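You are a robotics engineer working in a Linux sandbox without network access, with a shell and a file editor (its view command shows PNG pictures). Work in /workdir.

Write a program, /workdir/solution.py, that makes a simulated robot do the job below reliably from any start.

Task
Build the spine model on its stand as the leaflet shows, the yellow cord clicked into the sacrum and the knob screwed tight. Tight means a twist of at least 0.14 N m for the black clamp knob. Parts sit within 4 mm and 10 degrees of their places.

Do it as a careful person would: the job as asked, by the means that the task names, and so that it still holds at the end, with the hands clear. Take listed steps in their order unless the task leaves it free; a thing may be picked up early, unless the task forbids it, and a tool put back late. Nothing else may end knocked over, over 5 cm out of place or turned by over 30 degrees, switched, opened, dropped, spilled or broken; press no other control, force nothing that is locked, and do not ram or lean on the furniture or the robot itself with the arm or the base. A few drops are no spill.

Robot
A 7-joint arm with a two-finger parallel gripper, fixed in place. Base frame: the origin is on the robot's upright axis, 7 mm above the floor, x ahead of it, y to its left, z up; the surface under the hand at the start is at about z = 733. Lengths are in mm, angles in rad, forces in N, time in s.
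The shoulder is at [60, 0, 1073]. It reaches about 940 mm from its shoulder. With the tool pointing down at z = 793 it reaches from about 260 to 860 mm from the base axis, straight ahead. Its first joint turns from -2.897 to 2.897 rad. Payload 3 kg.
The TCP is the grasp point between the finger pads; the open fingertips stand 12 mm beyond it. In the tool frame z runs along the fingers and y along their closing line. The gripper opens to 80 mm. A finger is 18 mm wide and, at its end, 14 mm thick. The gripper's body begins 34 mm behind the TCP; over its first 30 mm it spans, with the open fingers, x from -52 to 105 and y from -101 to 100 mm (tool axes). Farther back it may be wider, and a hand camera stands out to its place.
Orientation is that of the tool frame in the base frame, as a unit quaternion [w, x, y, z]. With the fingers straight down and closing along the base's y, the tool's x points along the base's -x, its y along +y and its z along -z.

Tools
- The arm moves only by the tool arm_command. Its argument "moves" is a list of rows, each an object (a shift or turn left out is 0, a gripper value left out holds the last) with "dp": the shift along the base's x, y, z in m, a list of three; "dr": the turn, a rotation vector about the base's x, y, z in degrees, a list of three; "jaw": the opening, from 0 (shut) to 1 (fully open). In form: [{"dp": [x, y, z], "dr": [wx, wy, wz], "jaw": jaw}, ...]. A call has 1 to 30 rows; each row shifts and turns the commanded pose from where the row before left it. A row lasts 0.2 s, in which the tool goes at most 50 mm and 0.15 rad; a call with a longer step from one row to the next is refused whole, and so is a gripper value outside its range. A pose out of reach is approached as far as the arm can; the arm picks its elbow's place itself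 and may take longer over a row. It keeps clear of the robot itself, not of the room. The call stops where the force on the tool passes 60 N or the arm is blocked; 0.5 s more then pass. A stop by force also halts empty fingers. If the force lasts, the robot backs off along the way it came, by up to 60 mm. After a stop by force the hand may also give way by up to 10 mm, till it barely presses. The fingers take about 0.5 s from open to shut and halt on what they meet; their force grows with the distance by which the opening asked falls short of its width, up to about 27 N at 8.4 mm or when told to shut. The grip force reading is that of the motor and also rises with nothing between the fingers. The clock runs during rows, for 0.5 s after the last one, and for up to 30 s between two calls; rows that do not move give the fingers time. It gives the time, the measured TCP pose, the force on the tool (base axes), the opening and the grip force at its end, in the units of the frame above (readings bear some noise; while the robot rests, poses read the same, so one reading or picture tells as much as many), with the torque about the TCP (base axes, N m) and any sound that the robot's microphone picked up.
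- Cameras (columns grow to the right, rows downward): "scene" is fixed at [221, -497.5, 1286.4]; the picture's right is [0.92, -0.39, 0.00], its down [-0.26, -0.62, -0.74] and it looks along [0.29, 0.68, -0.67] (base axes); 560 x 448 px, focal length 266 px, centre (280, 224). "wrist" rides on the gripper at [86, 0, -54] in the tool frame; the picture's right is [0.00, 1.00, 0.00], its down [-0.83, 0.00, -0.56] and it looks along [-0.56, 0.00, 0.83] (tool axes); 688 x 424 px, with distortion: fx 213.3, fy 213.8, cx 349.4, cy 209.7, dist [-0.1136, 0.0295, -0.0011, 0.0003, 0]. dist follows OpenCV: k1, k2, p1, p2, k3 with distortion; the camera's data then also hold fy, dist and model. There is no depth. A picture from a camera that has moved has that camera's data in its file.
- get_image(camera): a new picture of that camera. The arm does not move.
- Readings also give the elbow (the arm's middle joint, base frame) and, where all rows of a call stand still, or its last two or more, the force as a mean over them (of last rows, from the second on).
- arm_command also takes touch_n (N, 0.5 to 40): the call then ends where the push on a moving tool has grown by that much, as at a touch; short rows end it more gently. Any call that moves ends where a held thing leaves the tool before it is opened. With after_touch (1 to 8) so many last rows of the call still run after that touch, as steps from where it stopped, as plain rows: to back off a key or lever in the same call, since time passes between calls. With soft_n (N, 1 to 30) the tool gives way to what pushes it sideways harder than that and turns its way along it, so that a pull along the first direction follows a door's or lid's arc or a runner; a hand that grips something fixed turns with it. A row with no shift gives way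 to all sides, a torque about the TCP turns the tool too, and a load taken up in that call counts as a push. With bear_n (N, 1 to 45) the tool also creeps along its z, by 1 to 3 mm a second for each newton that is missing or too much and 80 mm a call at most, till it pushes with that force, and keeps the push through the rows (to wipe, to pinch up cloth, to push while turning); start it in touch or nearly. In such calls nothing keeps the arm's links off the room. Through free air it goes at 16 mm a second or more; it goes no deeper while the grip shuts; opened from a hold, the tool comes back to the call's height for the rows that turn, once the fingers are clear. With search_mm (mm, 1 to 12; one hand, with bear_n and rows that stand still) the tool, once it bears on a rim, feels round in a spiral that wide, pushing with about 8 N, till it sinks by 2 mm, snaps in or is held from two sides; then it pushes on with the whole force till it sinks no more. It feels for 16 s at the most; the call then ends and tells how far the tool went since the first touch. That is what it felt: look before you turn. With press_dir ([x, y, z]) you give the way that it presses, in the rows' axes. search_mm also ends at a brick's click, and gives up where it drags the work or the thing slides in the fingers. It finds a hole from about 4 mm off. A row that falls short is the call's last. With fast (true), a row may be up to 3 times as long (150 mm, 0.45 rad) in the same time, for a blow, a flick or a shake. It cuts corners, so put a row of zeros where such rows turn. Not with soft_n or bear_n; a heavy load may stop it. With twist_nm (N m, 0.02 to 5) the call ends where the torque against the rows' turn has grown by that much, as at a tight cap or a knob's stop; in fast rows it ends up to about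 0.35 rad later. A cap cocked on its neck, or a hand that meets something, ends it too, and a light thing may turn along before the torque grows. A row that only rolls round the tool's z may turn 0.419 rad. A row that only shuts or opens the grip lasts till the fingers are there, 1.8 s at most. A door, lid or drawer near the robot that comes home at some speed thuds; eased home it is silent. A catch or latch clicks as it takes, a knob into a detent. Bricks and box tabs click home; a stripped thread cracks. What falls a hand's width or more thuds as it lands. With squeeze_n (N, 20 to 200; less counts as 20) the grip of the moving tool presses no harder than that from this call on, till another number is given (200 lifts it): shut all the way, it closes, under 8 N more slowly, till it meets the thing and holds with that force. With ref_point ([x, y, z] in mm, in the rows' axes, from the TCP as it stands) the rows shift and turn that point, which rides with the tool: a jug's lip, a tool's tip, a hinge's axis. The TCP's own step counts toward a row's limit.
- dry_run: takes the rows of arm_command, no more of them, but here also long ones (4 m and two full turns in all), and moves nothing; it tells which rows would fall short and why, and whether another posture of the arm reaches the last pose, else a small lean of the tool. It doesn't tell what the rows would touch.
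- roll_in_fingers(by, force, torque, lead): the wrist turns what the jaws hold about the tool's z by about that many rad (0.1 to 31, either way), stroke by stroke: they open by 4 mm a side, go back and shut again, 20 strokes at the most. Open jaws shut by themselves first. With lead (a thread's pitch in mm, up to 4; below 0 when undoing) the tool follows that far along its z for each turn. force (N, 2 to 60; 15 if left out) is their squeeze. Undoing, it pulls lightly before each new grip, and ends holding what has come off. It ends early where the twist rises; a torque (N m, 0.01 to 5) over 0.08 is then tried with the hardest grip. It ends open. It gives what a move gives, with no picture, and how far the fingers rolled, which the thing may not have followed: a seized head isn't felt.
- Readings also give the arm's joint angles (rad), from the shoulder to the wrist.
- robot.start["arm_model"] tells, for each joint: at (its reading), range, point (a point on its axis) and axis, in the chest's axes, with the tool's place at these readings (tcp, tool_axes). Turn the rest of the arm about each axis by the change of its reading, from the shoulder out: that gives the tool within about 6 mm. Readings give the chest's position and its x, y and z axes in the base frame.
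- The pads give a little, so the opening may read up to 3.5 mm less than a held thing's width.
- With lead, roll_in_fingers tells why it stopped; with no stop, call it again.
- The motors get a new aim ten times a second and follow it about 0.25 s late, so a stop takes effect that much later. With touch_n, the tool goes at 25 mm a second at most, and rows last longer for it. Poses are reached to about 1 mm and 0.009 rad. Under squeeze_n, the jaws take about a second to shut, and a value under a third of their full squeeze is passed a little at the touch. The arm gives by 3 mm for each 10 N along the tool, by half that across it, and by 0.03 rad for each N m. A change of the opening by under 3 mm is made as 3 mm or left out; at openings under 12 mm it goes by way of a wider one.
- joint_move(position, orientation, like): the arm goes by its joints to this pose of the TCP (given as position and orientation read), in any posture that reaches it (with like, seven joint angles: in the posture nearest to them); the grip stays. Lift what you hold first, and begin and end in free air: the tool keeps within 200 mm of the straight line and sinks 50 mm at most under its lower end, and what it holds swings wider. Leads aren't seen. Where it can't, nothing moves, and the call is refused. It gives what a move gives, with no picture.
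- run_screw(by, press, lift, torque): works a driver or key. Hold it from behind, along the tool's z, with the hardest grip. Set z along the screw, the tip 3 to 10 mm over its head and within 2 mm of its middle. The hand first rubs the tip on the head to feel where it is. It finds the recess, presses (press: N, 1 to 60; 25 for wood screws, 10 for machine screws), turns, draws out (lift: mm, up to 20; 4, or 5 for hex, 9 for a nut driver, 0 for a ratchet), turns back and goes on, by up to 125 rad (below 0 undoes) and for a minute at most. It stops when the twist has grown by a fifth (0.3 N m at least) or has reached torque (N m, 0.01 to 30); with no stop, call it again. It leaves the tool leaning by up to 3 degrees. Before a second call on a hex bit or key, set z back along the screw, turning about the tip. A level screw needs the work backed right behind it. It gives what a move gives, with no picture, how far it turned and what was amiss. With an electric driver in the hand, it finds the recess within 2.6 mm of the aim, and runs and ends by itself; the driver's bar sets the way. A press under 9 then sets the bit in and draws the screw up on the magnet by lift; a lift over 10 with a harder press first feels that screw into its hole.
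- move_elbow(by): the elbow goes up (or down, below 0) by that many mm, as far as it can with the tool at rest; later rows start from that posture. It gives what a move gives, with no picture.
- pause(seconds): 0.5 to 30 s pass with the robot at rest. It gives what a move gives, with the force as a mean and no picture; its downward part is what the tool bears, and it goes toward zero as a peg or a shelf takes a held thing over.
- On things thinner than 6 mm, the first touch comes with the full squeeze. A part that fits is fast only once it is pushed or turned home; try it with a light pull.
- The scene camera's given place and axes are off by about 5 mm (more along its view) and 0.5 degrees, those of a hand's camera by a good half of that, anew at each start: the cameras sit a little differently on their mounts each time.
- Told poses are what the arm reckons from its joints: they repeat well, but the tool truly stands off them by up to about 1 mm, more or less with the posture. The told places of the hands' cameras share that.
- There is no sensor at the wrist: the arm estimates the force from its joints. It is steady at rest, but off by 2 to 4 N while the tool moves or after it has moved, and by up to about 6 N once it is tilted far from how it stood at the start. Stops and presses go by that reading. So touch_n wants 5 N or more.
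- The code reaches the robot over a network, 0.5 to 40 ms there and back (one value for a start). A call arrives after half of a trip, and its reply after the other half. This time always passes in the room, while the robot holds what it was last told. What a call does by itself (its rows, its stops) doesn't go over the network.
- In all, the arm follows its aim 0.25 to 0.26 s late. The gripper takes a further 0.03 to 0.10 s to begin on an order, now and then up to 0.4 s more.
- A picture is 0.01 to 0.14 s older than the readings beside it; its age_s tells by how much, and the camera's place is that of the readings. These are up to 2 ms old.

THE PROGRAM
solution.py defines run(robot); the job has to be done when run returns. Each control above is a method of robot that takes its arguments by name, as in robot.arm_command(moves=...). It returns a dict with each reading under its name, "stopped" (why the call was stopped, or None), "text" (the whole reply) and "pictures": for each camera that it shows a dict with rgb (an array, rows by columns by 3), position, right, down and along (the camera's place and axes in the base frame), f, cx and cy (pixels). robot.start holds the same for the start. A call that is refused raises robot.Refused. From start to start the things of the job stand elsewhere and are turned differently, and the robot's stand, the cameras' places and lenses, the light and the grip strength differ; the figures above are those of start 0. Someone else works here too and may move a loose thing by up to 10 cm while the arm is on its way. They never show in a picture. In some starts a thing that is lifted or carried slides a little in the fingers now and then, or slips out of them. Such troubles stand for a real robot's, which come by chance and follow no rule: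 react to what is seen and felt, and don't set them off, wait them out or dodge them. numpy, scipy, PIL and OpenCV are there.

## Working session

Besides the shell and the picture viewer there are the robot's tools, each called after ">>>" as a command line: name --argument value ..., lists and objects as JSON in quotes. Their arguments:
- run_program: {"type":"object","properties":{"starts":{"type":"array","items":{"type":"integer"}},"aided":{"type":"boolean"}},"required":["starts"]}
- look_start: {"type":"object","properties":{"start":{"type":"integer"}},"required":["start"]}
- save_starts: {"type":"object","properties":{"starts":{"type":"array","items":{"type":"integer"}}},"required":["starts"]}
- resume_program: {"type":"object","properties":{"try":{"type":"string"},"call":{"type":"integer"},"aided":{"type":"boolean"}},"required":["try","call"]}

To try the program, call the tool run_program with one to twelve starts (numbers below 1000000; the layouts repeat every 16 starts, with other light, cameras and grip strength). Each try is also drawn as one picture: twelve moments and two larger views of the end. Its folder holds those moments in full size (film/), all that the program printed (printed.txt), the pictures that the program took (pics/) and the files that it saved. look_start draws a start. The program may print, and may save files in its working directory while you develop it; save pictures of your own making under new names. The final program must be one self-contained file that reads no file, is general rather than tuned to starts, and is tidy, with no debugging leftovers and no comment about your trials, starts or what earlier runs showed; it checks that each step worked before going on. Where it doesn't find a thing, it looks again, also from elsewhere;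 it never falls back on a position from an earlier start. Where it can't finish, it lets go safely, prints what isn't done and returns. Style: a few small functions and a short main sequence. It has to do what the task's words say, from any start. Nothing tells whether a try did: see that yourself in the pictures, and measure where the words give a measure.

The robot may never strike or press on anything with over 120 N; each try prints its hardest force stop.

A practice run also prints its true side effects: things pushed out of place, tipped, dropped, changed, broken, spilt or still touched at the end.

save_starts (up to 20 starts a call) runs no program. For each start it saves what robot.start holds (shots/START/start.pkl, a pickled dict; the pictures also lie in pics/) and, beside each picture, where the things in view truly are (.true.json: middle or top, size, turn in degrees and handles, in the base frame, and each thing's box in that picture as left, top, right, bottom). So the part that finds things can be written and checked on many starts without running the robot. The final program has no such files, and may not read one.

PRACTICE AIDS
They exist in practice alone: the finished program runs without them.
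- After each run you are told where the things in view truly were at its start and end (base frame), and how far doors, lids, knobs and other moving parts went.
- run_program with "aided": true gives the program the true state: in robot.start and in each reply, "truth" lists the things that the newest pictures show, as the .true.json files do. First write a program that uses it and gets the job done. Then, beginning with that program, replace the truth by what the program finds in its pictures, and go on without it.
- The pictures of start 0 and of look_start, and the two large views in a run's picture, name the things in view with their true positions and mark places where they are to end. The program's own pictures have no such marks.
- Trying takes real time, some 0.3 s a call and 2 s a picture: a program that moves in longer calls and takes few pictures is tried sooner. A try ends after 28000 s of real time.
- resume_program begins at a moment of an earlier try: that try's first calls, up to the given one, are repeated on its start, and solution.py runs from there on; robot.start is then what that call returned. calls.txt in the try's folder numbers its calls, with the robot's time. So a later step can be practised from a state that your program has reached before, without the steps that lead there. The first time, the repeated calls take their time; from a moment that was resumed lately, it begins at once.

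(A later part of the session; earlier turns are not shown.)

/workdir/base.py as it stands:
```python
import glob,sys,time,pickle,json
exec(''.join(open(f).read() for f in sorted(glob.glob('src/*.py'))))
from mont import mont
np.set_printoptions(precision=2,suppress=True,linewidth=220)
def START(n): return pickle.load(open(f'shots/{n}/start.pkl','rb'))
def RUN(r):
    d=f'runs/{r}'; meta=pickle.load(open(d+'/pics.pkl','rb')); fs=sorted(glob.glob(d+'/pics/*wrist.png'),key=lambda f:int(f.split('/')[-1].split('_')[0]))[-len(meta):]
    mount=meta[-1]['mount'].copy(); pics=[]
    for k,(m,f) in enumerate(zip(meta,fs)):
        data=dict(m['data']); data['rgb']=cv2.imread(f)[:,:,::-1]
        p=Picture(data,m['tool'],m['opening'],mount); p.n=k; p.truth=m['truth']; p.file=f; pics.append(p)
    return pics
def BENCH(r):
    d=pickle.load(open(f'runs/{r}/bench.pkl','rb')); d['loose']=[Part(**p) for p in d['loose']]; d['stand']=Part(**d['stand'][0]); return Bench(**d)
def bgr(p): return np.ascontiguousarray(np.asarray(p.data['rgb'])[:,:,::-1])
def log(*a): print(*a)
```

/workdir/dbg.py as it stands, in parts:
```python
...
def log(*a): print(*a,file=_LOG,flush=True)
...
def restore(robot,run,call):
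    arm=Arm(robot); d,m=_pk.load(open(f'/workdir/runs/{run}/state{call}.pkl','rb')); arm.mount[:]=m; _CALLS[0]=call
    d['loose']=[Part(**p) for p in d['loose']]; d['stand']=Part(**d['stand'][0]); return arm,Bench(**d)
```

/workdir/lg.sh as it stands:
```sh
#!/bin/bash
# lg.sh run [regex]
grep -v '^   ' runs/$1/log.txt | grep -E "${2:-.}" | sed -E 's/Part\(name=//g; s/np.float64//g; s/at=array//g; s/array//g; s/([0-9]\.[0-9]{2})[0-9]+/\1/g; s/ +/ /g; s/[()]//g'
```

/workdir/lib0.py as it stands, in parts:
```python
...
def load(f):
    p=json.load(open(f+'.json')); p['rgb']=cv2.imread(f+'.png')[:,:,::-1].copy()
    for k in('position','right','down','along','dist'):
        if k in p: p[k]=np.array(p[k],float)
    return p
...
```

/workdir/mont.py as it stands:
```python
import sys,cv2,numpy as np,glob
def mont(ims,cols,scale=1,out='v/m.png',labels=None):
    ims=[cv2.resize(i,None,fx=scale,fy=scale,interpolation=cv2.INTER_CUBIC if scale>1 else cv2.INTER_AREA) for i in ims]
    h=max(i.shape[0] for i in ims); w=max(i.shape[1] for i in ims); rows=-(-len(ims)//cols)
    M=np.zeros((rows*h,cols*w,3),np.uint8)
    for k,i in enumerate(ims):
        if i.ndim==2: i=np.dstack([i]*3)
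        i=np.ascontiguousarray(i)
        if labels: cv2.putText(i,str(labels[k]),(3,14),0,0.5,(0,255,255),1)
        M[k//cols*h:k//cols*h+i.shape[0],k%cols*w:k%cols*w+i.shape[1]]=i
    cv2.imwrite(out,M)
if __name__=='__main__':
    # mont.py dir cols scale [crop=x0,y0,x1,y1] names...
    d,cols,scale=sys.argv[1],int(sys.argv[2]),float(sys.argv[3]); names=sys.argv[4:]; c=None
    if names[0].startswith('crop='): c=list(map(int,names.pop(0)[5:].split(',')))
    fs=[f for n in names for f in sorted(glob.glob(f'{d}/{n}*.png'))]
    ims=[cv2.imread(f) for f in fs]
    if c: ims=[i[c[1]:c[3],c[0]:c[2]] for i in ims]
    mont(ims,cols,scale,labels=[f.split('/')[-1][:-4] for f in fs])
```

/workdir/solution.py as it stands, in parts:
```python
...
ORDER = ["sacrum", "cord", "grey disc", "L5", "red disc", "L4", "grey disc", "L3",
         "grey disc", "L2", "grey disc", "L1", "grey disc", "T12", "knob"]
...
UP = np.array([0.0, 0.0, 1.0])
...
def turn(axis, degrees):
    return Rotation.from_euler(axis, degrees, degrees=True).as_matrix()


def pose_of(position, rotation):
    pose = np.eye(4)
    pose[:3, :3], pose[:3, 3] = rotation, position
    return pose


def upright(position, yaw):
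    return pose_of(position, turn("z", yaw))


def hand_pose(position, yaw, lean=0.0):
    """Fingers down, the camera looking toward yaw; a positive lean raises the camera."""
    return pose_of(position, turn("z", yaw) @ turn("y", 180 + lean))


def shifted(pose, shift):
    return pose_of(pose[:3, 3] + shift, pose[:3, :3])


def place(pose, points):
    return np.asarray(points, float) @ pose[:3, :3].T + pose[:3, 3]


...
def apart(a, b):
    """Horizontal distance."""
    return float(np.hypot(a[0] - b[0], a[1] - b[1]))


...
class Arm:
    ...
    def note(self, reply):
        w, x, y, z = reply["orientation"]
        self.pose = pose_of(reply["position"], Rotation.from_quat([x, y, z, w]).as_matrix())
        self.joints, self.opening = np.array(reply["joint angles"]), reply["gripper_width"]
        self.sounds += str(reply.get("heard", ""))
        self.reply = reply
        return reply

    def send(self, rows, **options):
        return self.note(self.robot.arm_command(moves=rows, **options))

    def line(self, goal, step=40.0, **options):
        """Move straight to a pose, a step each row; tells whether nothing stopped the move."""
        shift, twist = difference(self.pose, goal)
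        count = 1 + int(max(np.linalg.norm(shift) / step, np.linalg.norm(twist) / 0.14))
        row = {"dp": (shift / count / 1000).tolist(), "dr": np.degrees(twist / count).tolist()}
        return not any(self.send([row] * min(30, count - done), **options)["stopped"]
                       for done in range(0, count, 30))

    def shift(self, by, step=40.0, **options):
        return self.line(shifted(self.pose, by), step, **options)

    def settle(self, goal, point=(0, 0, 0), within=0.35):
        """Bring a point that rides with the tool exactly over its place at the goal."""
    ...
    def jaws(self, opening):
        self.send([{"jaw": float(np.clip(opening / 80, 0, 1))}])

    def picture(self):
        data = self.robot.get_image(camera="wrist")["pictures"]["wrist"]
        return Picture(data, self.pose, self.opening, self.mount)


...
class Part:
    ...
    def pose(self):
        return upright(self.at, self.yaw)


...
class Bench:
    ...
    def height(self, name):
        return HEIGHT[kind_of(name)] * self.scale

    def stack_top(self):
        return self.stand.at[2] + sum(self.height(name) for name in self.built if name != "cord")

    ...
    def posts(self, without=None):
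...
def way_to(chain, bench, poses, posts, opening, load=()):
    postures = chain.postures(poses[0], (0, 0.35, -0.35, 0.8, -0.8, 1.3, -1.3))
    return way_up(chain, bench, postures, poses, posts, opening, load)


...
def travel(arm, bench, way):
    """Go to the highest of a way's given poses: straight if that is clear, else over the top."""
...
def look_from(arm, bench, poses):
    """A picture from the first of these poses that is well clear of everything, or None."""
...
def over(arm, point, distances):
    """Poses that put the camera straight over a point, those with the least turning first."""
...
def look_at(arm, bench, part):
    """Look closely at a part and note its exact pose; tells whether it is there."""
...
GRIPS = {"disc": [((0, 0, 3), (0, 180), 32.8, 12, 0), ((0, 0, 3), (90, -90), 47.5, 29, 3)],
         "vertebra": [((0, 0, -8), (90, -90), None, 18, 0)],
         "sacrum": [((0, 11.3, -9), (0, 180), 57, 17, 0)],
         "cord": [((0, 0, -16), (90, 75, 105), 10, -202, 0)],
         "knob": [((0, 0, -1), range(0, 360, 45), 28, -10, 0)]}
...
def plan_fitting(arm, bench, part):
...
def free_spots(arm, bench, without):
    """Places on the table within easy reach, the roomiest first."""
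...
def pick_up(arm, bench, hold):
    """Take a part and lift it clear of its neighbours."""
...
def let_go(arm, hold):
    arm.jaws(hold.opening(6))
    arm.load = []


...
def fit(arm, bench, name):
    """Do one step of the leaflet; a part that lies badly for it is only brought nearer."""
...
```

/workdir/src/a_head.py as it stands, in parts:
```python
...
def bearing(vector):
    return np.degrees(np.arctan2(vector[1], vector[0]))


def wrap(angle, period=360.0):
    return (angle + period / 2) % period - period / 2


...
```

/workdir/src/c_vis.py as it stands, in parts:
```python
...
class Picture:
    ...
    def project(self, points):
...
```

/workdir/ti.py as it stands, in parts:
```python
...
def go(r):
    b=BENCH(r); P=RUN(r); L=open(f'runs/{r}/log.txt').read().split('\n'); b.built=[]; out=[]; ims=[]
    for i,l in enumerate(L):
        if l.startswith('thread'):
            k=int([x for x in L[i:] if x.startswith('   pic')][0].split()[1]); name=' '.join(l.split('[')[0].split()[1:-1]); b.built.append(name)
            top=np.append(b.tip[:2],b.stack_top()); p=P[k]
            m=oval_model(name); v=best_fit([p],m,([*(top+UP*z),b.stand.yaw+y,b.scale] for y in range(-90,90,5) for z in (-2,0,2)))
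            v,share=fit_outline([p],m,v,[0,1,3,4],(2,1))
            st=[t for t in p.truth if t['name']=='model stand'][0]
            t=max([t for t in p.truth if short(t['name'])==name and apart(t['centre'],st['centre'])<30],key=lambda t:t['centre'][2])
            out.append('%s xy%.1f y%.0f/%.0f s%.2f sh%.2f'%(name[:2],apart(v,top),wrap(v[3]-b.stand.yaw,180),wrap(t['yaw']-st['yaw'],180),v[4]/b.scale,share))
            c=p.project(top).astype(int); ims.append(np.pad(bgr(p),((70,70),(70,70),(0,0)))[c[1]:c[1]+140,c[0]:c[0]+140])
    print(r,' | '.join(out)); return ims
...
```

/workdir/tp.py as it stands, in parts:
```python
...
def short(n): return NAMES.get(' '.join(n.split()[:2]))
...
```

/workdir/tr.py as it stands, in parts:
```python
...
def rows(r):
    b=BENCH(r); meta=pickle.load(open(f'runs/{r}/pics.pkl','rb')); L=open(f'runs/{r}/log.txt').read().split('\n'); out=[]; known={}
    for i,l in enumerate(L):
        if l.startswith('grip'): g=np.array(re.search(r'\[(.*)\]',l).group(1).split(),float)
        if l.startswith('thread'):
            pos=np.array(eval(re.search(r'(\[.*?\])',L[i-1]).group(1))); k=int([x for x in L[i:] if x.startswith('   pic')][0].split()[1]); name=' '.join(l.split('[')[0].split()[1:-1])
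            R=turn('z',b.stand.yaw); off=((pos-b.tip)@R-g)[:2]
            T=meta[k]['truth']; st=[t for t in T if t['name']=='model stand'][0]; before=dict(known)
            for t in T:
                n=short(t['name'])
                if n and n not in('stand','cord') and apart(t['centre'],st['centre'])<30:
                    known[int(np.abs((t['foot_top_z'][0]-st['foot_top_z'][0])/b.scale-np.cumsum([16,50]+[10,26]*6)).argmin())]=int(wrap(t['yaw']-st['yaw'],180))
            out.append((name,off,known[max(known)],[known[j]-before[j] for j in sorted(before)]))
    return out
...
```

```bash
cd /workdir && ls runs/015_start5/state* && cat > x10.py <<'EOF'
def T(arm,*names):
    arm.picture()
    return [(t['name'][:9],t['centre'],t['yaw'],t['tilt']) for t in _TRUTH['t'] if any(n in t['name'] for n in names) and apart(t['centre'],arm.pose[:3,3])<70]
def still_there(*a): return True
GRIPS["disc"]=[((0,0,3),(90,),47.5,12,0)]
GRIPS["vertebra"]=[((0,0,1),(90,),None,12,0)]
GRIPS["sacrum"]=[((0,11.3,0),(0,),57,12,0)]
def pivot(arm,centre,deg):
    ax=arm.pose[:3,1]; n=int(abs(deg)/3)+1
    arm.send([{"dr":(ax*deg/n).tolist()}]*n,ref_point=(centre-arm.pose[:3,3]).tolist())
def thread(arm,bench,hold):
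    name=hold.part.name; key={'sacrum':'sacrum','disc':'disc','vertebra':'vertebra'}[hold.part.kind]
    level = hold.to_goal.poses[0][2, 3]
    arm.shift(UP * (level - arm.pose[2, 3]), 3, touch_n=14)
    log('before',name,arm.reply['force'],arm.reply['moment'],T(arm,key,'stand'))
    c=place(arm.pose@np.linalg.inv(hold.grip),[0,0,(hold.grip[2,3]-12)/2])
    for d in (-20,-20,-20,4):
        pivot(arm,c,d); log('pivot',d,arm.reply['force'],'My %.2f'%(arm.pose[:3,1]@arm.reply['moment']),arm.opening,T(arm,key,'stand'))
    gap=c[2]-(hold.grip[2,3]-12)/2-bench.height(name)-bench.stack_top()
    down=min(gap+2,arm.pose[2,3]-bench.z-95)
    arm.shift(UP*-down,5,touch_n=12); log('down',gap,down,arm.reply['force'],arm.reply['stopped'],T(arm,key,'stand'))
    let_go(arm,hold); log('after',T(arm,key,'stand'))
    if name=='sacrum':
        arm.shift(UP*(bench.tip[2]-120-arm.pose[2,3]),15)
        out=turn('z',bench.stand.yaw)@[-1,0,0]
        for d in range(16,-9,-2):
            arm.settle(hand_pose(bench.tip-UP*120+out*d,bench.stand.yaw,-45),within=.6)
            t=T(arm,'stand'); log('probe',d,((arm.pose[:3,3]-bench.tip)@out).round(1),arm.reply['force'],t)
            if t and t[0][3]>=1: break
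        arm.shift(out*20)
    arm.shift(UP*(bench.tip[2]+20-arm.pose[2,3]),20)
    arm.line(hold.to_goal.poses[-2])
def run(robot):
    arm,bench=restore(robot,'015_start5',CALL)
    arm.jaws(40); travel(arm,bench,way_to(arm.chain,bench,[hand_pose(bench.tip+UP*30,bench.stand.yaw+90)],bench.posts(),40))
    arm.settle(shifted(arm.pose,bench.tip-UP*8-arm.pose[:3,3])); log('weigh',arm.note(robot.pause(seconds=1))['force']); arm.jaws(0)
    for dz in (4,4,4,-4,-4,-4):
        arm.shift(UP*dz,1); log('weigh',arm.note(robot.pause(seconds=1))['force'],arm.pose[2,3],T(arm,'stand'))
    arm.jaws(40); arm.shift(UP*40)
    for name in ORDER[:6]:
        if name=='L4': GRIPS["vertebra"]=[((0,0,-7),(90,),None,12,0)]
        fit(arm,bench,name)
EOF
C=$(ls runs/015_start5/state* | sed 's/.*state//; s/.pkl//' | sort -n | head -1); echo $C; echo "CALL=$C" >> x10.py; cat src/*.py dbg.py x10.py > solution.py
```

```text
runs/015_start5/state109.pkl
runs/015_start5/state142.pkl
runs/015_start5/state176.pkl
runs/015_start5/state204.pkl
runs/015_start5/state241.pkl
runs/015_start5/state274.pkl
runs/015_start5/state304.pkl
runs/015_start5/state335.pkl
runs/015_start5/state363.pkl
runs/015_start5/state37.pkl
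runs/015_start5/state71.pkl
37
```

>>> resume_program --try "015_start5" --call 37 --aided true

```text
start 5: the program ran to its end; ended at 514 s after 408 calls; force stops 0; side effects: none; picture: runs/017_start5/film.png
truly, at the start (base frame, mm): model stand middle [710.0, -41.0, 896.0], turned -68.0 degrees; model sacrum middle [594.0, 190.0, 768.0], turned 97.0 degrees; grey spinal disc middle [571.0, -495.0, 747.0], turned 128.0 degrees; red tipped vertebra middle [699.0, 441.0, 758.0], turned 87.0 degrees; red spinal disc middle [520.0, -139.0, 747.0], turned -175.0 degrees; orange tipped vertebra middle [462.0, 213.0, 758.0], turned 41.0 degrees; grey spinal disc middle [408.0, -152.0, 747.0], turned -171.0 degrees; green tipped vertebra middle [724.0, 281.0, 758.0], turned -148.0 degrees; grey spinal disc middle [467.0, -215.0, 747.0], turned -141.0 degrees; blue tipped vertebra middle [639.0, -218.0, 758.0], turned -60.0 degrees; grey spinal disc middle [667.0, -438.0, 747.0], turned 15.0 degrees; purple tipped vertebra middle [777.0, 154.0, 758.0], turned -94.0 degrees; grey spinal disc middle [835.0, -413.0, 747.0], turned 122.0 degrees; black tipped vertebra middle [446.0, 19.0, 758.0], turned -14.0 degrees; yellow spinal cord rod middle [749.0, -282.0, 875.0], turned 5.0 degrees; black clamp knob middle [690.0, -350.0, 751.0], turned -65.0 degrees
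truly, at the end (base frame, mm): model stand middle [707.0, -42.0, 896.0], turned -68.0 degrees; model sacrum middle [711.0, -41.0, 784.0], turned -68.0 degrees; grey spinal disc middle [571.0, -495.0, 747.0], turned 128.0 degrees; red tipped vertebra middle [720.0, -38.0, 837.0], turned -73.0 degrees; orange tipped vertebra middle [720.0, -36.0, 875.0], turned -69.0 degrees; grey spinal disc middle [408.0, -152.0, 747.0], turned -171.0 degrees; green tipped vertebra middle [724.0, 281.0, 758.0], turned -148.0 degrees; blue tipped vertebra middle [639.0, -218.0, 758.0], turned -60.0 degrees; grey spinal disc middle [667.0, -438.0, 747.0], turned 15.0 degrees; purple tipped vertebra middle [777.0, 154.0, 758.0], turned -94.0 degrees; grey spinal disc middle [835.0, -413.0, 747.0], turned 122.0 degrees; black tipped vertebra middle [446.0, 19.0, 758.0], turned -14.0 degrees; yellow spinal cord rod middle [726.0, -35.0, 902.0], turned 59.0 degrees; black clamp knob middle [690.0, -350.0, 751.0], turned -65.0 degrees; spine model leaflet middle [958.0, 221.0, 867.0], turned -86.0 degrees
```

```bash
cd /workdir && ./lg.sh 017_start5 '^(weigh|before|pivot|down|after|probe|grip)' | sed -E "s/\.0([],])/\1/g; s/'//g; s/model //g; s/, /,/g"
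```

```text
weigh [-0.5,0.6,-1.8]
weigh [-2,0,-13.4] 1041.8 [sta,[710,-41,896],-68,0]
weigh [-0.6,0.4,-24] 1042.0 [sta,[710,-41,896],-68,0]
weigh [-1.4,-0.6,-27.4] 1044.5 [sta,[709,-41,898],-68,1]
weigh [-3,0.4,-21.6] 1042.5 [sta,[709,-41,897],-68,1]
weigh [-4.1,0.8,-16.2] 1042.4 [sta,[709,-41,896],-68,0]
weigh [-5.7,1.7,-10.3] 1042.3 [sta,[708,-41,896],-68,0]
grip sacrum 59.5 59.85 [ 0. 11.87 -0.15]
before sacrum [-2,-0.5,-3.4] [0.14,-0.22,-0.02] [sta,[707,-41,896],-68,0,sac,[710,-40,1010],-69,0]
pivot -20 [-3.8,-1.5,-5.3] My 0.10 59.5 [sta,[707,-41,896],-68,0,sac,[710,-40,1011],-67,2]
pivot -20 [-4.9,-3.8,-5.2] My 0.35 59.5 [sta,[707,-41,896],-68,0,sac,[710,-40,1010],-65,2]
pivot -20 [-7.7,-0.7,-7.1] My 0.09 59.5 [sta,[707,-41,896],-68,0,sac,[709,-39,1007],-61,2]
pivot 4 [-6.3,-1.3,-4] My -0.37 59.5 [sta,[707,-41,896],-68,0,sac,[709,-39,1009],-61,2]
down 225.51 197.66 [-4.3,1.6,-6] stopped in row 19: the force on the tool changed by as much as was asked; the commanded pose now lies on the rows line,as far along as the tool got [sta,[707,-41,896],-68,0,sac,[709,-38,927],-61,1]
after [sta,[707,-42,896],-68,0,sac,[710,-41,784],-68,0]
probe 16 15.8 [-2.6,1.2,-3] [sta,[707,-42,896],-68,0]
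probe 14 14.4 [-3,0.4,-2.7] [sta,[707,-42,896],-68,0]
probe 12 11.8 [-3.7,0.3,-3.3] [sta,[707,-42,896],-68,0]
probe 10 10.0 [-3.6,1.5,-3.7] [sta,[707,-42,896],-68,0]
probe 8 8.2 [-3.2,0.9,-2.7] [sta,[707,-42,896],-68,0]
probe 6 5.6 [-10.5,7.3,3.3] [sta,[708,-43,896],-68,1]
grip cord 10.5 10.50 [ 0. -0.03 -15.98]
grip grey disc 49.0 49.88 [-0. -0.2 2.56]
before grey disc [-1,-0.3,-1.2] [0.05,-0.08,0.01] [sta,[707,-42,896],-68,0,grey spin,[698,-45,1032],112,0]
pivot -20 [-5.6,-1.7,-0.4] My -0.04 49.0 [sta,[707,-42,896],-68,0,grey spin,[698,-46,1033],112,11]
pivot -20 [0.3,0,3] My 0.13 49.0 [sta,[707,-42,896],-68,0,grey spin,[698,-46,1033],113,12]
pivot -20 [0.2,-0.4,7] My 0.21 49.0 [sta,[707,-42,896],-68,0,grey spin,[697,-45,1034],114,13]
pivot 4 [-0.2,-0.3,2.1] My 0.15 49.0 [sta,[707,-42,896],-68,0,grey spin,[698,-46,1032],114,9]
down 216.99 200.56 [-0.8,-0.9,0.9] None [sta,[707,-42,896],-68,0,grey spin,[698,-46,832],114,9]
after [sta,[707,-42,896],-68,0,grey spin,[698,-45,816],114,0]
grip L5 53.9 56.91 [-0. -0.39 1.06]
before L5 [-3,-0.1,-0.6] [0.05,-0.35,-0.08] [sta,[707,-42,896],-68,0,red tippe,[720,-37,1026],-70,0]
pivot -20 [-5.1,0.3,-2.6] My 0.13 53.9 [sta,[707,-42,896],-68,0,red tippe,[719,-37,1027],-69,4]
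pivot -20 [-4.2,-0.2,-0.1] My 0.10 53.9 [sta,[707,-42,896],-68,0,red tippe,[719,-38,1027],-70,4]
pivot -20 [-3.8,-0.6,2.6] My 0.38 53.9 [sta,[707,-42,896],-68,0,red tippe,[720,-38,1027],-71,4]
pivot 4 [-2.4,-0.8,1.2] My 0.12 53.9 [sta,[707,-42,896],-68,0,red tippe,[720,-38,1025],-71,1]
down 188.28 190.28 [-4.7,-0.1,10.2] None [sta,[707,-42,896],-68,0,red tippe,[720,-37,838],-71,1]
after [sta,[707,-42,896],-68,0,red tippe,[720,-37,837],-71,0]
grip red disc 49.0 49.88 [-0. -0.04 2.76]
before red disc [-5.1,-0.5,0.6] [0.05,0.07,0] [sta,[707,-42,896],-68,0,red spina,[698,-45,1042],111,1,grey spin,[698,-45,816],114,0]
pivot -20 [-5.4,-3,2.9] My 0.25 49.0 [sta,[707,-42,896],-68,0,red spina,[698,-46,1043],110,14,grey spin,[698,-45,816],114,0]
pivot -20 [-3.4,0.8,5.9] My 0.24 49.0 [sta,[707,-42,896],-68,0,red spina,[698,-46,1043],110,14,grey spin,[698,-45,816],114,0]
pivot -20 [0.2,-1.6,7.1] My 0.34 49.0 [sta,[707,-42,896],-68,0,red spina,[698,-46,1043],109,14,grey spin,[698,-45,816],114,0]
pivot 4 [-2.6,-0.5,0.8] My 0.06 49.0 [sta,[707,-42,896],-68,0,red spina,[698,-46,1041],109,10,grey spin,[698,-45,816],114,0]
down 188.08 190.08 [-1.1,0.3,1] stopped in row 9: the force on the tool changed by as much as was asked; the commanded pose now lies on the rows line,as far along as the tool got [sta,[707,-42,896],-68,0,red spina,[698,-45,858],110,10,grey spin,[698,-45,816],114,0]
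after [sta,[707,-42,896],-68,0,red spina,[698,-46,854],108,0,grey spin,[698,-45,816],112,0]
grip L4 52.1 54.18 [-0. 0.05 -7.24]
before L4 [-7.8,-1.8,-1.5] [0.12,-0.2,-0.03] [sta,[707,-42,896],-68,0,red tippe,[719,-38,837],-73,0,orange ti,[721,-37,1053],-69,1]
pivot -20 [-8.9,-1.4,3.9] My 0.27 52.1 [sta,[708,-41,896],-68,0,red tippe,[720,-38,838],-73,0,orange ti,[719,-37,1058],-68,11]
pivot -20 [-4.2,0.2,8.3] My 0.54 52.1 [sta,[707,-42,896],-68,0,red tippe,[720,-38,837],-73,0,orange ti,[717,-38,1058],-67,12]
pivot -20 [-0.2,0.1,10.5] My 0.36 52.1 [sta,[707,-42,896],-68,0,red tippe,[720,-38,837],-73,0,orange ti,[717,-37,1059],-65,12]
pivot 4 [0.3,-0.2,4.3] My 0.02 52.1 [sta,[707,-42,896],-68,0,red tippe,[720,-38,837],-73,0,orange ti,[718,-36,1055],-65,8]
down 177.48 179.48 [1.5,0.2,1.4] stopped in row 3: the force on the tool changed by as much as was asked; the commanded pose now lies on the rows line,as far along as the tool got [sta,[707,-42,896],-68,0,red tippe,[720,-38,837],-73,0,orange ti,[718,-36,1054],-65,8]
after [sta,[707,-42,896],-68,0,red tippe,[720,-38,837],-73,0,orange ti,[720,-36,875],-69,0]
```

```bash
cd /workdir && for s in 0 1 2 3 7 8 9 10 11 12 14; do echo -n "$s: "; grep '^grip' runs/016_start$s/log.txt | python3 -c "
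import sys,re
o=[]
for l in sys.stdin:
    m=re.match(r'grip (.*?) ([\d.]+) ([\d.]+) \[(.*)\]',l); g=list(map(float,m[4].split())); o.append('%s%s:%.1f'%(m[1][:2],'(%.0f)'%float(m[3]) if ('disc' in m[1] and float(m[3])>36) or abs(g[0])>5 else '',float(m[2])-float(m[3])))
print(*o)"; done
```

```text
0: sa:-0.2 co:-0.1 gr:-1.2 L5(57):-3.7 L5:-1.8 re:-1.2 L4:-2.0 gr:-1.2 L3:-1.8 gr:-1.2 L2:-2.0 gr:-1.2 L1:-1.8 gr:-1.2 T1:-1.9
1: sa:0.2 co:-0.1 gr:-1.6 L5:-1.7 re(43):-42.9
2: sa:0.3 co:-0.1 gr(48):-0.8 L5:-1.7 re:-1.5 L4:-1.6 gr:-1.5 L3:-1.6 L3:-1.6 gr(38):-1.6 gr:-1.5 L2:-1.9 gr:-1.1 L1:-1.9 gr(38):-1.2 gr:-1.1 T1:-1.8
3: sa:0.1 co:-0.0 gr:-1.5 L5:-1.8 L5:-1.8 L5:-1.8 re:-1.5 L4:-1.8 gr:-1.3 L3:-1.7 gr:-1.5 L2:-1.7 gr:-1.3 L1:-1.7 gr:-1.5 gr:-1.5 T1:-1.8
7: sa:1.4 co:0.2 gr:-0.2 L5:-0.9 re:-0.2 L4:-0.7 gr:-0.2 L3:-0.8 gr:-0.4 L2:-0.9 gr(47):0.3 gr:-0.2 L1:-1.0 gr:-0.4 T1:-1.1
8: sa:1.3 co:0.1 gr:-0.6 L5:-0.5 L5:-0.5 re:-0.6 L4:-0.6 gr:-0.9 L3(53):-1.9 L3:-0.7 gr:-0.6 L2:-0.5 gr(42):-0.0 gr:-0.6 L1:-0.7 gr:-0.6 T1:-0.8
9: sa:0.0 co:-0.2 gr:-1.1 L5:-1.7 re:-1.3 L4:-1.8 gr:-1.1 L3:-1.7 gr:-1.1 L2:-1.8 gr:-1.1 L1:-1.7 gr:-1.1 T1:-1.8
10: sa:0.2 co:-0.0 gr:-1.2 gr:-1.2 L5:-1.4 re(44):-0.9 L4:-1.7 gr:-1.3 gr:-1.2 L3:-1.7 gr:-1.2 gr:-1.2 L2:-1.6 gr:-1.2 gr:-1.2 L1:-1.6 gr:-1.2 T1:-1.6
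11: sa:0.1 co:-0.1 gr:-1.5 L5(52):-17.8 L5(52):-3.0 L5:-1.7 re:-1.2 L4:-1.6 gr:-1.5 L3:-1.6 gr:-1.5 L2:-1.6 gr:-1.5 L1:-1.6 gr:-1.5 T1:-1.6
12: sa:1.5 co:0.1 gr:-0.6 L5:-0.3 re:-1.2 re:-1.2 L4:-0.5 gr:-1.2 L3:-0.5 gr:-0.9 L2:-0.7 gr:-1.2 L1:-0.8 gr:-0.9 T1:-0.5 T1:-0.5 T1:-0.5 T1:-0.5 T1:-0.5 T1:-0.5
14: sa:0.0 co:-0.0 gr:-1.3 L5:-4.0 L5:-1.7 re:-1.3 L4:-1.6 gr:-1.3 L3:-1.7 gr:-1.6 L2:-2.0 gr:-1.6 L1:-1.7 gr:-1.6 gr:-1.6 T1:-1.9
```

```bash
cd /workdir && grep -B3 -E '^(down|after|probe 8)' runs/017_start5/log.txt | grep -E '^   pic' | tr -d '\n'; python - <<'EOF'
from base import *
P=RUN('017_start5')
L=open('runs/017_start5/log.txt').read().split('\n')
ks=[int(L[i-1].split()[1]) for i,l in enumerate(L) if l.startswith(('down','after','before'))]
print(ks)
mont([bgr(P[k])[:330,170:530] for k in (ks[0],ks[1],ks[3],ks[4],ks[5],ks[6],ks[7],ks[11])],4,1)
EOF
```

```text
   pic 15   pic 16   pic 21   pic 45   pic 46   pic 57   pic 58   pic 69   pic 70   pic 81   pic 82[10, 15, 16, 40, 45, 46, 52, 57, 58, 64, 69, 70, 76, 81, 82]
```

View /workdir/v/m.png

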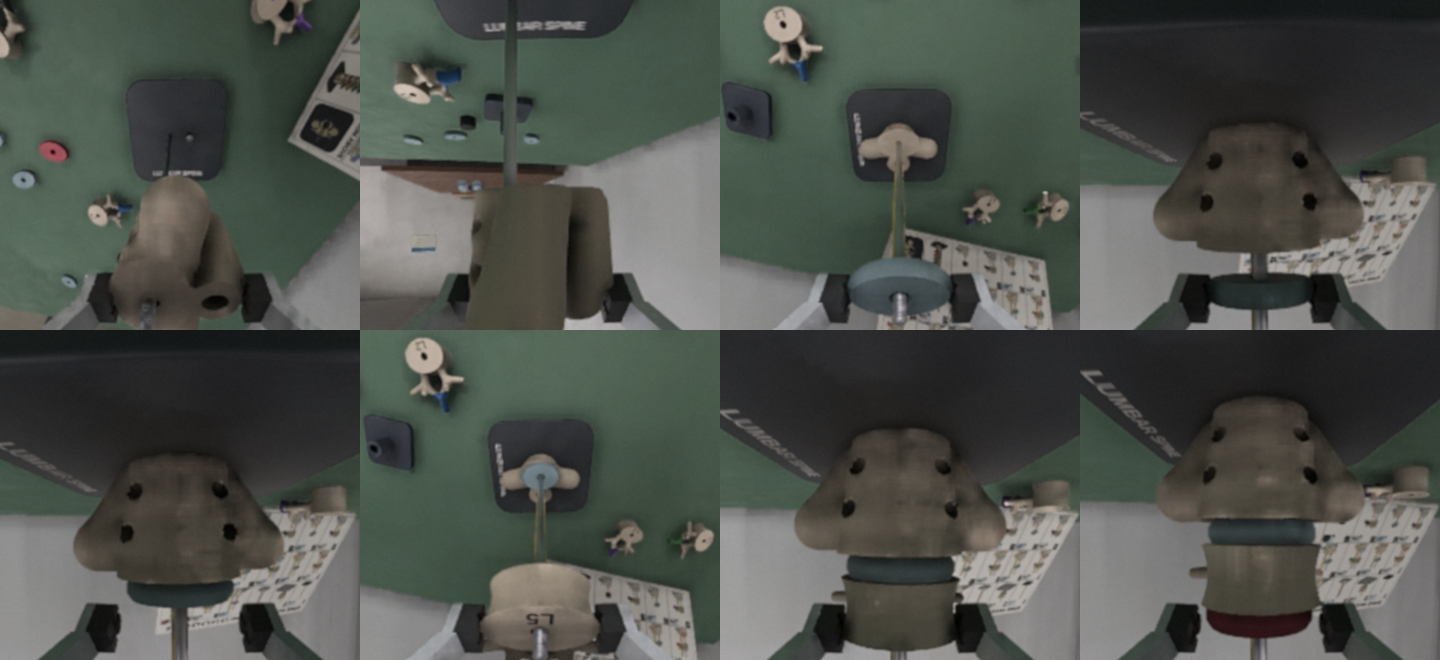

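```bash
cd /workdir && cat > ts.py <<'EOF'
# true in-hand shifts between the grasp picture and the picture over the rod
from tp import *
import re
def go(r):
    meta=pickle.load(open(f'runs/{r}/pics.pkl','rb')); L=open(f'runs/{r}/log.txt').read().split('\n'); out=[]
    for i,l in enumerate(L):
        if l.startswith('grip') and L[i+1].startswith('   pic'):
            name=re.match(r'grip (.*?) [\d.]+ [\d.]+ \[',l)[1]; k=int(L[i+1].split()[1]); v=[]
            if k+1>=len(meta) or abs(meta[k+1]['opening']-meta[k]['opening'])>8: continue
            for m in meta[k:k+2]:
                T=[t for t in m['truth'] if short(t['name'])==name]
                if not T: break
                t=min(T,key=lambda t:np.linalg.norm(t['centre']-m['tool'][:3,3])); v.append([*place(np.linalg.inv(m['tool']),t['centre']),t['yaw']-bearing(m['tool'][:3,1]),t['tilt'],m['opening']])
            if len(v)==2:
                d=np.subtract(v[1],v[0]); d[3]=wrap(d[3])
                if np.abs(d).max()>1.7: out.append(f'{name} pic{k} {d.round(1)}')
    print(r,*out,sep='  ')
for r in sys.argv[1:]: go(r)
EOF
python ts.py 016_start{0,1,2,3,6,7,8,9,10,11,12,14} 015_start{4,5} 012_start13; for s in 12 14; do ./lg.sh 016_start$s '^(enter|thread|TROU)' | grep -m1 -B5 sticks; done; for s in 0 2 3 7 8 9 10 11 14; do grep -c '^enter' runs/016_start$s/log.txt; done | tr '\n' ' '
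```

```text
016_start0  L2 pic95 [ 1.8 -1.  -0.7 -0.2  0.   0. ]
016_start1
016_start2  grey disc pic87 [ 0.5  0.5  3.9 -1.7  2.  -0.4]  grey disc pic97 [ 1.4  0.7  1.5 -9.9  1.  -2.3]
016_start3  sacrum pic17 [-1.9  1.9 -0.7  0.4 -1.   0. ]  grey disc pic34 [ 2.7  1.8  2.8 -0.5  0.  -0.3]  L5 pic48 [ 1.5 -2.8 -0.2  0.   0.   0. ]  L4 pic62 [-1.9 -0.6 -0.1  0.2  0.   0. ]  L3 pic79 [-1.4 -2.1  0.3 -0.2  0.   0. ]  grey disc pic94 [ 2.7  0.4  3.1  0.5  0.  -0.4]  L1 pic99 [-1.9  2.3  0.2  0.3  0.   0. ]  grey disc pic113 [ 2.7 -0.4 -0.2  0.9  0.   0.2]  T12 pic118 [-2.7 -1.  -0.2 -0.3  0.   0. ]
016_start6  cord pic27 [-0.3 -1.6  0.2 -2.1  0.   0. ]  grey disc pic44 [-2.   1.2  0.1 -0.3  0.  -1.9]  L4 pic76 [ 2.1  0.1 -0.3  0.4  0.   0. ]
016_start7
016_start8  grey disc pic125 [-2.1 -0.7  3.2 -0.7  3.  -0.3]
016_start9
016_start10  grey disc pic68 [-0.6  0.4 -0.3  3.9  1.  -0.9]
016_start11  grey disc pic35 [ 0.1  0.8  4.  -0.1  1.  -0.3]  L5 pic56 [-0.4  1.8 -0.4 -0.5  0.  -0.1]  grey disc pic105 [ 1.1 -0.9  2.1  0.5  0.  -0.2]
016_start12  sacrum pic25 [-0.9  2.8  0.7 -0.2  0.   0. ]  grey disc pic42 [2.3 1.2 0.2 0.1 0.  0. ]  red disc pic52 [ 2.2 -0.  -0.3 -0.5  0.   0. ]  grey disc pic67 [ 1.6  2.3  0.2 -0.1  0.   0. ]  L3 pic72 [ 2.7 -0.7 -0.3 -0.2  0.   0. ]  grey disc pic77 [ 0.9 -3.4  0.3  0.   1.   0. ]  L2 pic82 [-1.8  1.9 -0.4  0.5  0.   0. ]  grey disc pic87 [0.1 3.1 0.3 0.4 0.  0. ]  grey disc pic99 [ 2.8  1.3 -0.1 -0.5  0.   0. ]
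016_start14  L5 pic49 [-0.6  2.1 -0.1 -0.7  0.   0. ]  L1 pic89 [-0.6  2.2  0.5 -0.6  1.   0. ]  T12 pic104 [-0.9  2.3 -0.7  0.   0.   0. ]
015_start4
015_start5
012_start13  grey disc pic66 [ 2.2 -0.4 -0.2 -0.8  0.   0. ]  grey disc pic86 [ 2.1  0.2  0.9 -0.6  0.   0. ]
thread grey disc 1.2 [-2.9, -2.2, 1.0]
enter L5 [0. 0. 0.] 4.8 [-1.7, -2.3, 1.0]
thread L5 0.6 [-0.3, -2.5, 1.3]
enter red disc [0. 0. 0.] 4.8 [-0.8, -2.2, 1.4]
thread red disc 15.8 [-2.1, -2.3, 1.0]
TROUBLE the red disc sticks on the rod
thread grey disc 0.0 [0.0, -0.3, -0.7]
enter L1 [0. 0. 0.] 8.1 [0.2, -0.1, -0.8]
thread L1 0.7 [-0.2, 0.7, -1.2]
enter grey disc [0. 0. 0.] 7.6 [-2.8, -0.5, 0.7]
thread grey disc 9.8 [-0.8, -1.7, -0.6]
TROUBLE the grey disc sticks on the rod
20 14 14 14 14 14 14 14 19 
```

```bash
cd /workdir && cat > x11.py <<'EOF'
def still_there(*a): return True
KEY={'sacrum':'sacrum','cord':'cord','knob':'knob','L5':'red tipped','L4':'orange','L3':'green','L2':'blue t','L1':'purple','T12':'black tipped'}
def T(arm,name):
    arm.picture(); return [t for t in _TRUTH['t'] if KEY[name] in t['name']]
def go(arm,bench,pose):
    w=way_to(arm.chain,bench,[pose],bench.posts(),arm.opening,arm.load)
    if w: travel(arm,bench,w)
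    return w
def run(robot):
    arm,bench=restore(robot,'015_start5',37)
    spot=free_spots(arm,bench,Part('x',np.array([500,0,0.])))[0]; az=bearing(spot-arm.chain.shoulder); arm.jaws(0); log('spot',spot)
    for lean in (0,-30,-50,-60,50,65):
        for yaw in (0,30,-30,60,-60,90,-90,180):
            if go(arm,bench,hand_pose(spot+UP*(80 if lean<-40 else 45),az+yaw+180*(lean>0),lean)): break
        arm.shift(UP*-45,1.5,touch_n=7); log('touch',lean,yaw,arm.pose[2,3]-bench.z,arm.reply['force'],bool(arm.reply['stopped'])); arm.picture(); arm.shift(UP*60)
    for name,h,lean in (('sacrum',50,0),('knob',300,0),('L5',300,0),('L4',300,15),('L3',100,70),('L1',150,-60),('sacrum',300,0),('cord',55,0)):
      try:
        part=[p for p in bench.loose if p.name==name][0]
        if not look_at(arm,bench,part): continue
        hold=plan_fitting(arm,bench,part); pick_up(arm,bench,hold)
        arm.shift(UP*(h-60))
        if lean: arm.line(arm.pose@pose_of([0,0,0],turn('y',lean)))
        arm.jaws(80); arm.load=[]
        look_from(arm,bench,over(arm,np.append(part.at[:2],bench.z),(330,400)))
        t=T(arm,name); log('fell',name,h,lean,t)
        if t:
            t=t[0]; off={'sacrum':-11.3,'vertebra':-22}.get(part.kind,0)*bench.scale
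            part.at[:2]=place(upright(t['centre'],t['yaw']),[0,off,0])[:2]; bench.loose.append(part)
            if t['tilt']>10:
                if name=='cord': bench.loose.remove(part)
                look_from(arm,bench,over(arm,np.array(t['centre']),(150,200,300)))
      except Trouble as e: log('TROUBLE',e)
EOF
cat src/*.py dbg.py x11.py > solution.py
```

```text
(no output)
```

>>> resume_program --try "015_start5" --call 37 --aided true

```text
start 5: the program crashed; ended at 182 s after 89 calls; force stops 0; side effects: none; picture: runs/018_start5/film.png
truly, at the start (base frame, mm): model stand middle [710.0, -41.0, 896.0], turned -68.0 degrees; model sacrum middle [594.0, 190.0, 768.0], turned 97.0 degrees; grey spinal disc middle [571.0, -495.0, 747.0], turned 128.0 degrees; red tipped vertebra middle [699.0, 441.0, 758.0], turned 87.0 degrees; red spinal disc middle [520.0, -139.0, 747.0], turned -175.0 degrees; orange tipped vertebra middle [462.0, 213.0, 758.0], turned 41.0 degrees; grey spinal disc middle [408.0, -152.0, 747.0], turned -171.0 degrees; green tipped vertebra middle [724.0, 281.0, 758.0], turned -148.0 degrees; grey spinal disc middle [467.0, -215.0, 747.0], turned -141.0 degrees; blue tipped vertebra middle [639.0, -218.0, 758.0], turned -60.0 degrees; grey spinal disc middle [667.0, -438.0, 747.0], turned 15.0 degrees; purple tipped vertebra middle [777.0, 154.0, 758.0], turned -94.0 degrees; grey spinal disc middle [835.0, -413.0, 747.0], turned 122.0 degrees; black tipped vertebra middle [446.0, 19.0, 758.0], turned -14.0 degrees; yellow spinal cord rod middle [749.0, -282.0, 875.0], turned 5.0 degrees; black clamp knob middle [690.0, -350.0, 751.0], turned -65.0 degrees
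truly, at the end (base frame, mm): model stand middle [710.0, -41.0, 896.0], turned -68.0 degrees; model sacrum middle [551.0, 147.0, 770.0], turned 119.0 degrees; red tipped vertebra middle [699.0, 441.0, 758.0], turned 87.0 degrees; orange tipped vertebra middle [462.0, 213.0, 758.0], turned 41.0 degrees; grey spinal disc middle [408.0, -152.0, 747.0], turned -171.0 degrees; green tipped vertebra middle [724.0, 281.0, 758.0], turned -148.0 degrees; purple tipped vertebra middle [777.0, 154.0, 758.0], turned -94.0 degrees; black tipped vertebra middle [446.0, 19.0, 758.0], turned -14.0 degrees; spine model leaflet middle [958.0, 221.0, 867.0], turned -86.0 degrees
Traceback (most recent call last):
  File "solution.py", line 1439, in run
    hold=plan_fitting(arm,bench,part); pick_up(arm,bench,hold)
  File "solution.py", line 1183, in plan_fitting
    return plan_hold(arm, bench, part, goals, GRIPS[part.kind], LEANS[:1] if part.name == "knob" else LEANS)
  File "solution.py", line 1164, in plan_hold
    for yaw, stops in product(yaws, goals(depth) if base + 1.5 < least else ()):
                                    ~~~~~^^^^^^^
  File "solution.py", line 1178, in goals
    entry = entry_pose(bench, part.name)
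  File "solution.py", line 1143, in entry_pose
    yaw += np.clip(wrap(bearing(bench.cord_top - bench.tip) - 90 - yaw), -6, 6)
                                ~~~~~~~~~~~~~~~^~~~~~~~~~~
TypeError: unsupported operand type(s) for -: 'NoneType' and 'float'
```

```bash
cd /workdir && grep -B1 -E '^(touch|fell|TROU|spot)' runs/018_start5/log.txt | grep -v -E '^(--|   >)' | sed -E "s/\.0([],])/\1/g; s/'//g; s/model //g; s/, /,/g"
```

```text
spot [ 510.63 -315.57  741.24]
touch 0 0 12.361173817408371 [-0.3,-0.6,-1.4] True
touch -30 0 15.061173817408303 [-1.9,0.5,0.1] True
touch -50 30 40.36117381740837 [-2.3,0,0.8] True
touch -60 30 58.661173817408326 [-1.8,1.3,1.8] True
touch 50 -30 14.761173817408348 [-5.4,1,-0.9] True
touch 65 -30 27.961173817408394 [-5.2,3,0.5] True
   pic 10
fell sacrum 50 0 [{name: sacrum,centre: [551,147,770],size: [107,60,53],yaw: 119,tilt: 90,foot_top_z: [720,820]}]
   pic 16
fell knob 300 0 [{name: black clamp knob,centre: [690,-351,751],size: [29,29,19],yaw: -65,tilt: 0,foot_top_z: [741,760]}]
```

```bash
cd /workdir && python - <<'EOF'
s=open('x11.py').read()
a=s.index("    spot=free"); b=s.index("    for name,h,lean")
s=s[:a]+"""    bench.socket=place(bench.stand.pose,np.array([0,28,50])*bench.scale); bench.cord_top=bench.socket+UP*202*bench.scale
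    [p for p in bench.loose if p.name=='sacrum'][0].at[:2]=560,160
"""+s[b:]
s=s.replace("(('sacrum',50,0),('knob',300,0),","(('knob',120,70),").replace("('sacrum',300,0),","('T12',300,30),")
open('x11.py','w').write(s)
EOF
cat src/*.py dbg.py x11.py > solution.py
```

```text
(no output)
```

>>> resume_program --try "018_start5" --call 88 --aided true

```text
start 5: the program crashed; ended at 239 s after 83 calls; force stops 3, the hardest at 70 N; side effects: none; picture: runs/019_start5/film.png
truly, at the start (base frame, mm): model stand middle [710.0, -41.0, 896.0], turned -68.0 degrees; model sacrum middle [594.0, 190.0, 768.0], turned 97.0 degrees; grey spinal disc middle [571.0, -495.0, 747.0], turned 128.0 degrees; red tipped vertebra middle [699.0, 441.0, 758.0], turned 87.0 degrees; red spinal disc middle [520.0, -139.0, 747.0], turned -175.0 degrees; orange tipped vertebra middle [462.0, 213.0, 758.0], turned 41.0 degrees; grey spinal disc middle [408.0, -152.0, 747.0], turned -171.0 degrees; green tipped vertebra middle [724.0, 281.0, 758.0], turned -148.0 degrees; grey spinal disc middle [467.0, -215.0, 747.0], turned -141.0 degrees; blue tipped vertebra middle [639.0, -218.0, 758.0], turned -60.0 degrees; grey spinal disc middle [667.0, -438.0, 747.0], turned 15.0 degrees; purple tipped vertebra middle [777.0, 154.0, 758.0], turned -94.0 degrees; grey spinal disc middle [835.0, -413.0, 747.0], turned 122.0 degrees; black tipped vertebra middle [446.0, 19.0, 758.0], turned -14.0 degrees; yellow spinal cord rod middle [749.0, -282.0, 875.0], turned 5.0 degrees; black clamp knob middle [690.0, -350.0, 751.0], turned -65.0 degrees
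truly, at the end (base frame, mm): model stand middle [710.0, -41.0, 896.0], turned -68.0 degrees; model sacrum middle [634.0, 462.0, 768.0], turned -163.0 degrees; grey spinal disc middle [571.0, -495.0, 747.0], turned 128.0 degrees; red tipped vertebra middle [827.0, 414.0, 758.0], turned -7.0 degrees; red spinal disc middle [520.0, -139.0, 747.0], turned -175.0 degrees; orange tipped vertebra middle [443.0, 235.0, 758.0], turned 37.0 degrees; grey spinal disc middle [408.0, -152.0, 747.0], turned -171.0 degrees; green tipped vertebra middle [689.0, 339.0, 758.0], turned -147.0 degrees; grey spinal disc middle [467.0, -215.0, 747.0], turned -141.0 degrees; blue tipped vertebra middle [639.0, -218.0, 758.0], turned -60.0 degrees; grey spinal disc middle [667.0, -438.0, 747.0], turned 15.0 degrees; purple tipped vertebra middle [777.0, 154.0, 758.0], turned -94.0 degrees; black tipped vertebra middle [446.0, 19.0, 758.0], turned -14.0 degrees; yellow spinal cord rod middle [749.0, -282.0, 875.0], turned 5.0 degrees; black clamp knob middle [690.0, -350.0, 751.0], turned -65.0 degrees; spine model leaflet middle [958.0, 221.0, 867.0], turned -86.0 degrees
Traceback (most recent call last):
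  File "solution.py", line 1434, in run
    part=[p for p in bench.loose if p.name==name][0]
         ~~~~~~~~~~~~~~~~~~~~~~~~~~~~~~~~~~~~~~~~^^^
IndexError: list index out of range
```

```bash
cd /workdir && grep -B1 -E '^(touch|fell|TROU|spot)' runs/019_start5/log.txt | grep -v -E '^(--|   >)' | sed -E "s/\.0([],])/\1/g; s/'//g; s/model //g; s/, /,/g"
```

```text
TROUBLE the fingers met something beside the knob
TROUBLE the fingers did not close on the L4
   pic 8
fell L4 300 15 [{name: orange tipped vertebra,centre: [443,235,758],size: [84,83,33],yaw: 37,tilt: 0,foot_top_z: [741,774]}]
   pic 13
fell L3 100 70 [{name: green tipped vertebra,centre: [689,339,758],size: [92,83,33],yaw: -147,tilt: 0,foot_top_z: [741,774]}]
```

```bash
cd /workdir && tail -2 runs/018_start5/calls.txt; python - <<'EOF'
s=open('x11.py').read()
s=s.replace("part=[p for p in bench.loose if p.name==name][0]","part=min(bench.loose,key=lambda p:apart(p.at,AT[name]))")
s+="AT={'knob':(690,-350),'L5':(720,441),'L4':(476,196),'L3':(712,300),'L1':(755,155),'T12':(440,0),'cord':(749,-282)}\n"
open('x11.py','w').write(s)
EOF
cat src/*.py dbg.py x11.py > solution.py
```

```text
125 181.7 s arm_command
126 181.8 s get_image
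```

>>> resume_program --try "018_start5" --call 125 --aided true

```text
start 5: the program ran to its end; ended at 404 s after 192 calls; force stops 1, the hardest at 82 N; side effects: none; picture: runs/020_start5/film.png
truly, at the start (base frame, mm): model stand middle [710.0, -41.0, 896.0], turned -68.0 degrees; model sacrum middle [594.0, 190.0, 768.0], turned 97.0 degrees; grey spinal disc middle [571.0, -495.0, 747.0], turned 128.0 degrees; red tipped vertebra middle [699.0, 441.0, 758.0], turned 87.0 degrees; red spinal disc middle [520.0, -139.0, 747.0], turned -175.0 degrees; orange tipped vertebra middle [462.0, 213.0, 758.0], turned 41.0 degrees; grey spinal disc middle [408.0, -152.0, 747.0], turned -171.0 degrees; green tipped vertebra middle [724.0, 281.0, 758.0], turned -148.0 degrees; grey spinal disc middle [467.0, -215.0, 747.0], turned -141.0 degrees; blue tipped vertebra middle [639.0, -218.0, 758.0], turned -60.0 degrees; grey spinal disc middle [667.0, -438.0, 747.0], turned 15.0 degrees; purple tipped vertebra middle [777.0, 154.0, 758.0], turned -94.0 degrees; grey spinal disc middle [835.0, -413.0, 747.0], turned 122.0 degrees; black tipped vertebra middle [446.0, 19.0, 758.0], turned -14.0 degrees; yellow spinal cord rod middle [749.0, -282.0, 875.0], turned 5.0 degrees; black clamp knob middle [690.0, -350.0, 751.0], turned -65.0 degrees
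truly, at the end (base frame, mm): model stand middle [710.0, -41.0, 896.0], turned -68.0 degrees; model sacrum middle [551.0, 147.0, 770.0], turned 119.0 degrees; grey spinal disc middle [570.0, -495.0, 747.0], turned 129.0 degrees; red tipped vertebra middle [703.0, 448.0, 758.0], turned 68.0 degrees; red spinal disc middle [520.0, -139.0, 747.0], turned -175.0 degrees; orange tipped vertebra middle [390.0, 287.0, 758.0], turned 53.0 degrees; grey spinal disc middle [408.0, -152.0, 747.0], turned -171.0 degrees; green tipped vertebra middle [662.0, 371.0, 758.0], turned -116.0 degrees; grey spinal disc middle [467.0, -215.0, 747.0], turned -141.0 degrees; blue tipped vertebra middle [639.0, -218.0, 758.0], turned -60.0 degrees; grey spinal disc middle [667.0, -438.0, 747.0], turned 15.0 degrees; purple tipped vertebra middle [706.0, 108.0, 755.0], turned -13.0 degrees; grey spinal disc middle [835.0, -413.0, 747.0], turned 122.0 degrees; black tipped vertebra middle [449.0, 98.0, 758.0], turned -28.0 degrees; yellow spinal cord rod middle [753.0, -279.0, 875.0], turned -5.0 degrees; black clamp knob middle [528.0, -438.0, 756.0], turned 153.0 degrees
```

```bash
cd /workdir && grep -B1 -E '^(touch|fell|TROU|spot)' runs/020_start5/log.txt | grep -v -E '^(--|   >)' | sed -E "s/\.0([],])/\1/g; s/'//g; s/model //g; s/, /,/g"
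```

```text
   pic 4
fell knob 120 70 [{name: black clamp knob,centre: [528,-438,756],size: [29,29,19],yaw: 153,tilt: 87,foot_top_z: [735,777]}]
   pic 10
fell L5 300 0 [{name: red tipped vertebra,centre: [704,444,758],size: [88,83,33],yaw: 80,tilt: 0,foot_top_z: [741,774]}]
   pic 15
fell L4 300 15 [{name: orange tipped vertebra,centre: [390,287,758],size: [84,83,33],yaw: 53,tilt: 0,foot_top_z: [741,774]}]
   pic 20
fell L3 100 70 [{name: green tipped vertebra,centre: [662,371,758],size: [92,83,33],yaw: -116,tilt: 0,foot_top_z: [741,774]}]
   pic 25
fell L1 150 -60 [{name: purple tipped vertebra,centre: [706,108,755],size: [76,82,33],yaw: -13,tilt: 176,foot_top_z: [736,775]}]
   pic 31
fell T12 300 30 [{name: black tipped vertebra,centre: [449,98,758],size: [63,81,33],yaw: -28,tilt: 0,foot_top_z: [741,774]}]
   pic 38
fell cord 55 0 [{name: yellow spinal cord rod,centre: [753,-279,875],size: [11,11,242],yaw: -5,tilt: 3,foot_top_z: [754,996]}]
```

```bash
cd /workdir && grep -B3 -m1 'hardest' runs/020_start5/log.txt | cut -c1-250; python - <<'EOF'
from base import *
P=RUN('020_start5'); Q=RUN('018_start5')
def crop(p,at,h=65):
    c=p.project(np.array(at,float)).astype(int); return np.pad(bgr(p),((h,h),(h,h),(0,0)))[c[1]:c[1]+2*h,c[0]:c[0]+2*h]
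mont([crop(Q[11],[551,147,770]),crop(Q[10],[551,147,770]),crop(P[5],[528,-438,756]),crop(P[0],[690,-351,756]),crop(P[26],[706,108,755]),crop(P[21],[777,154,755]),crop(P[38],[753,-279,790]),crop(P[6],[699,441,758])],4,2.7)
EOF
```

```text
   pic 2
   > 57 210.3 (40) [689.3, -351.1, 818.9] F [-1.1, 0.1, -2.7] Mz -0.04 w 27.6 q [-0.5   0.85 -0.01  1.45  0.01  0.84 -1.3 ] 
   > 58 211.2 (41) [688.6, -351.2, 879.3] F [-3.0, -1.4, -2.3] Mz 0.07 w 27.6 q [-0.5   0.74 -0.01  1.46  0.01  0.93 -1.3 ] 
   > 59 213.5 (43) [684.3, -375.0, 907.0] F [-3.1, 1.9, -1.6] Mz 0.08 w 27.6 q [-0.22  0.99 -0.29  1.05 -0.4   1.42 -1.04] {'out of reach, approached as far as the arm can': 'row 9 (row 9: the arm is stretched; short by 1.0 mm and 0.07 rad)', 'stops 
```

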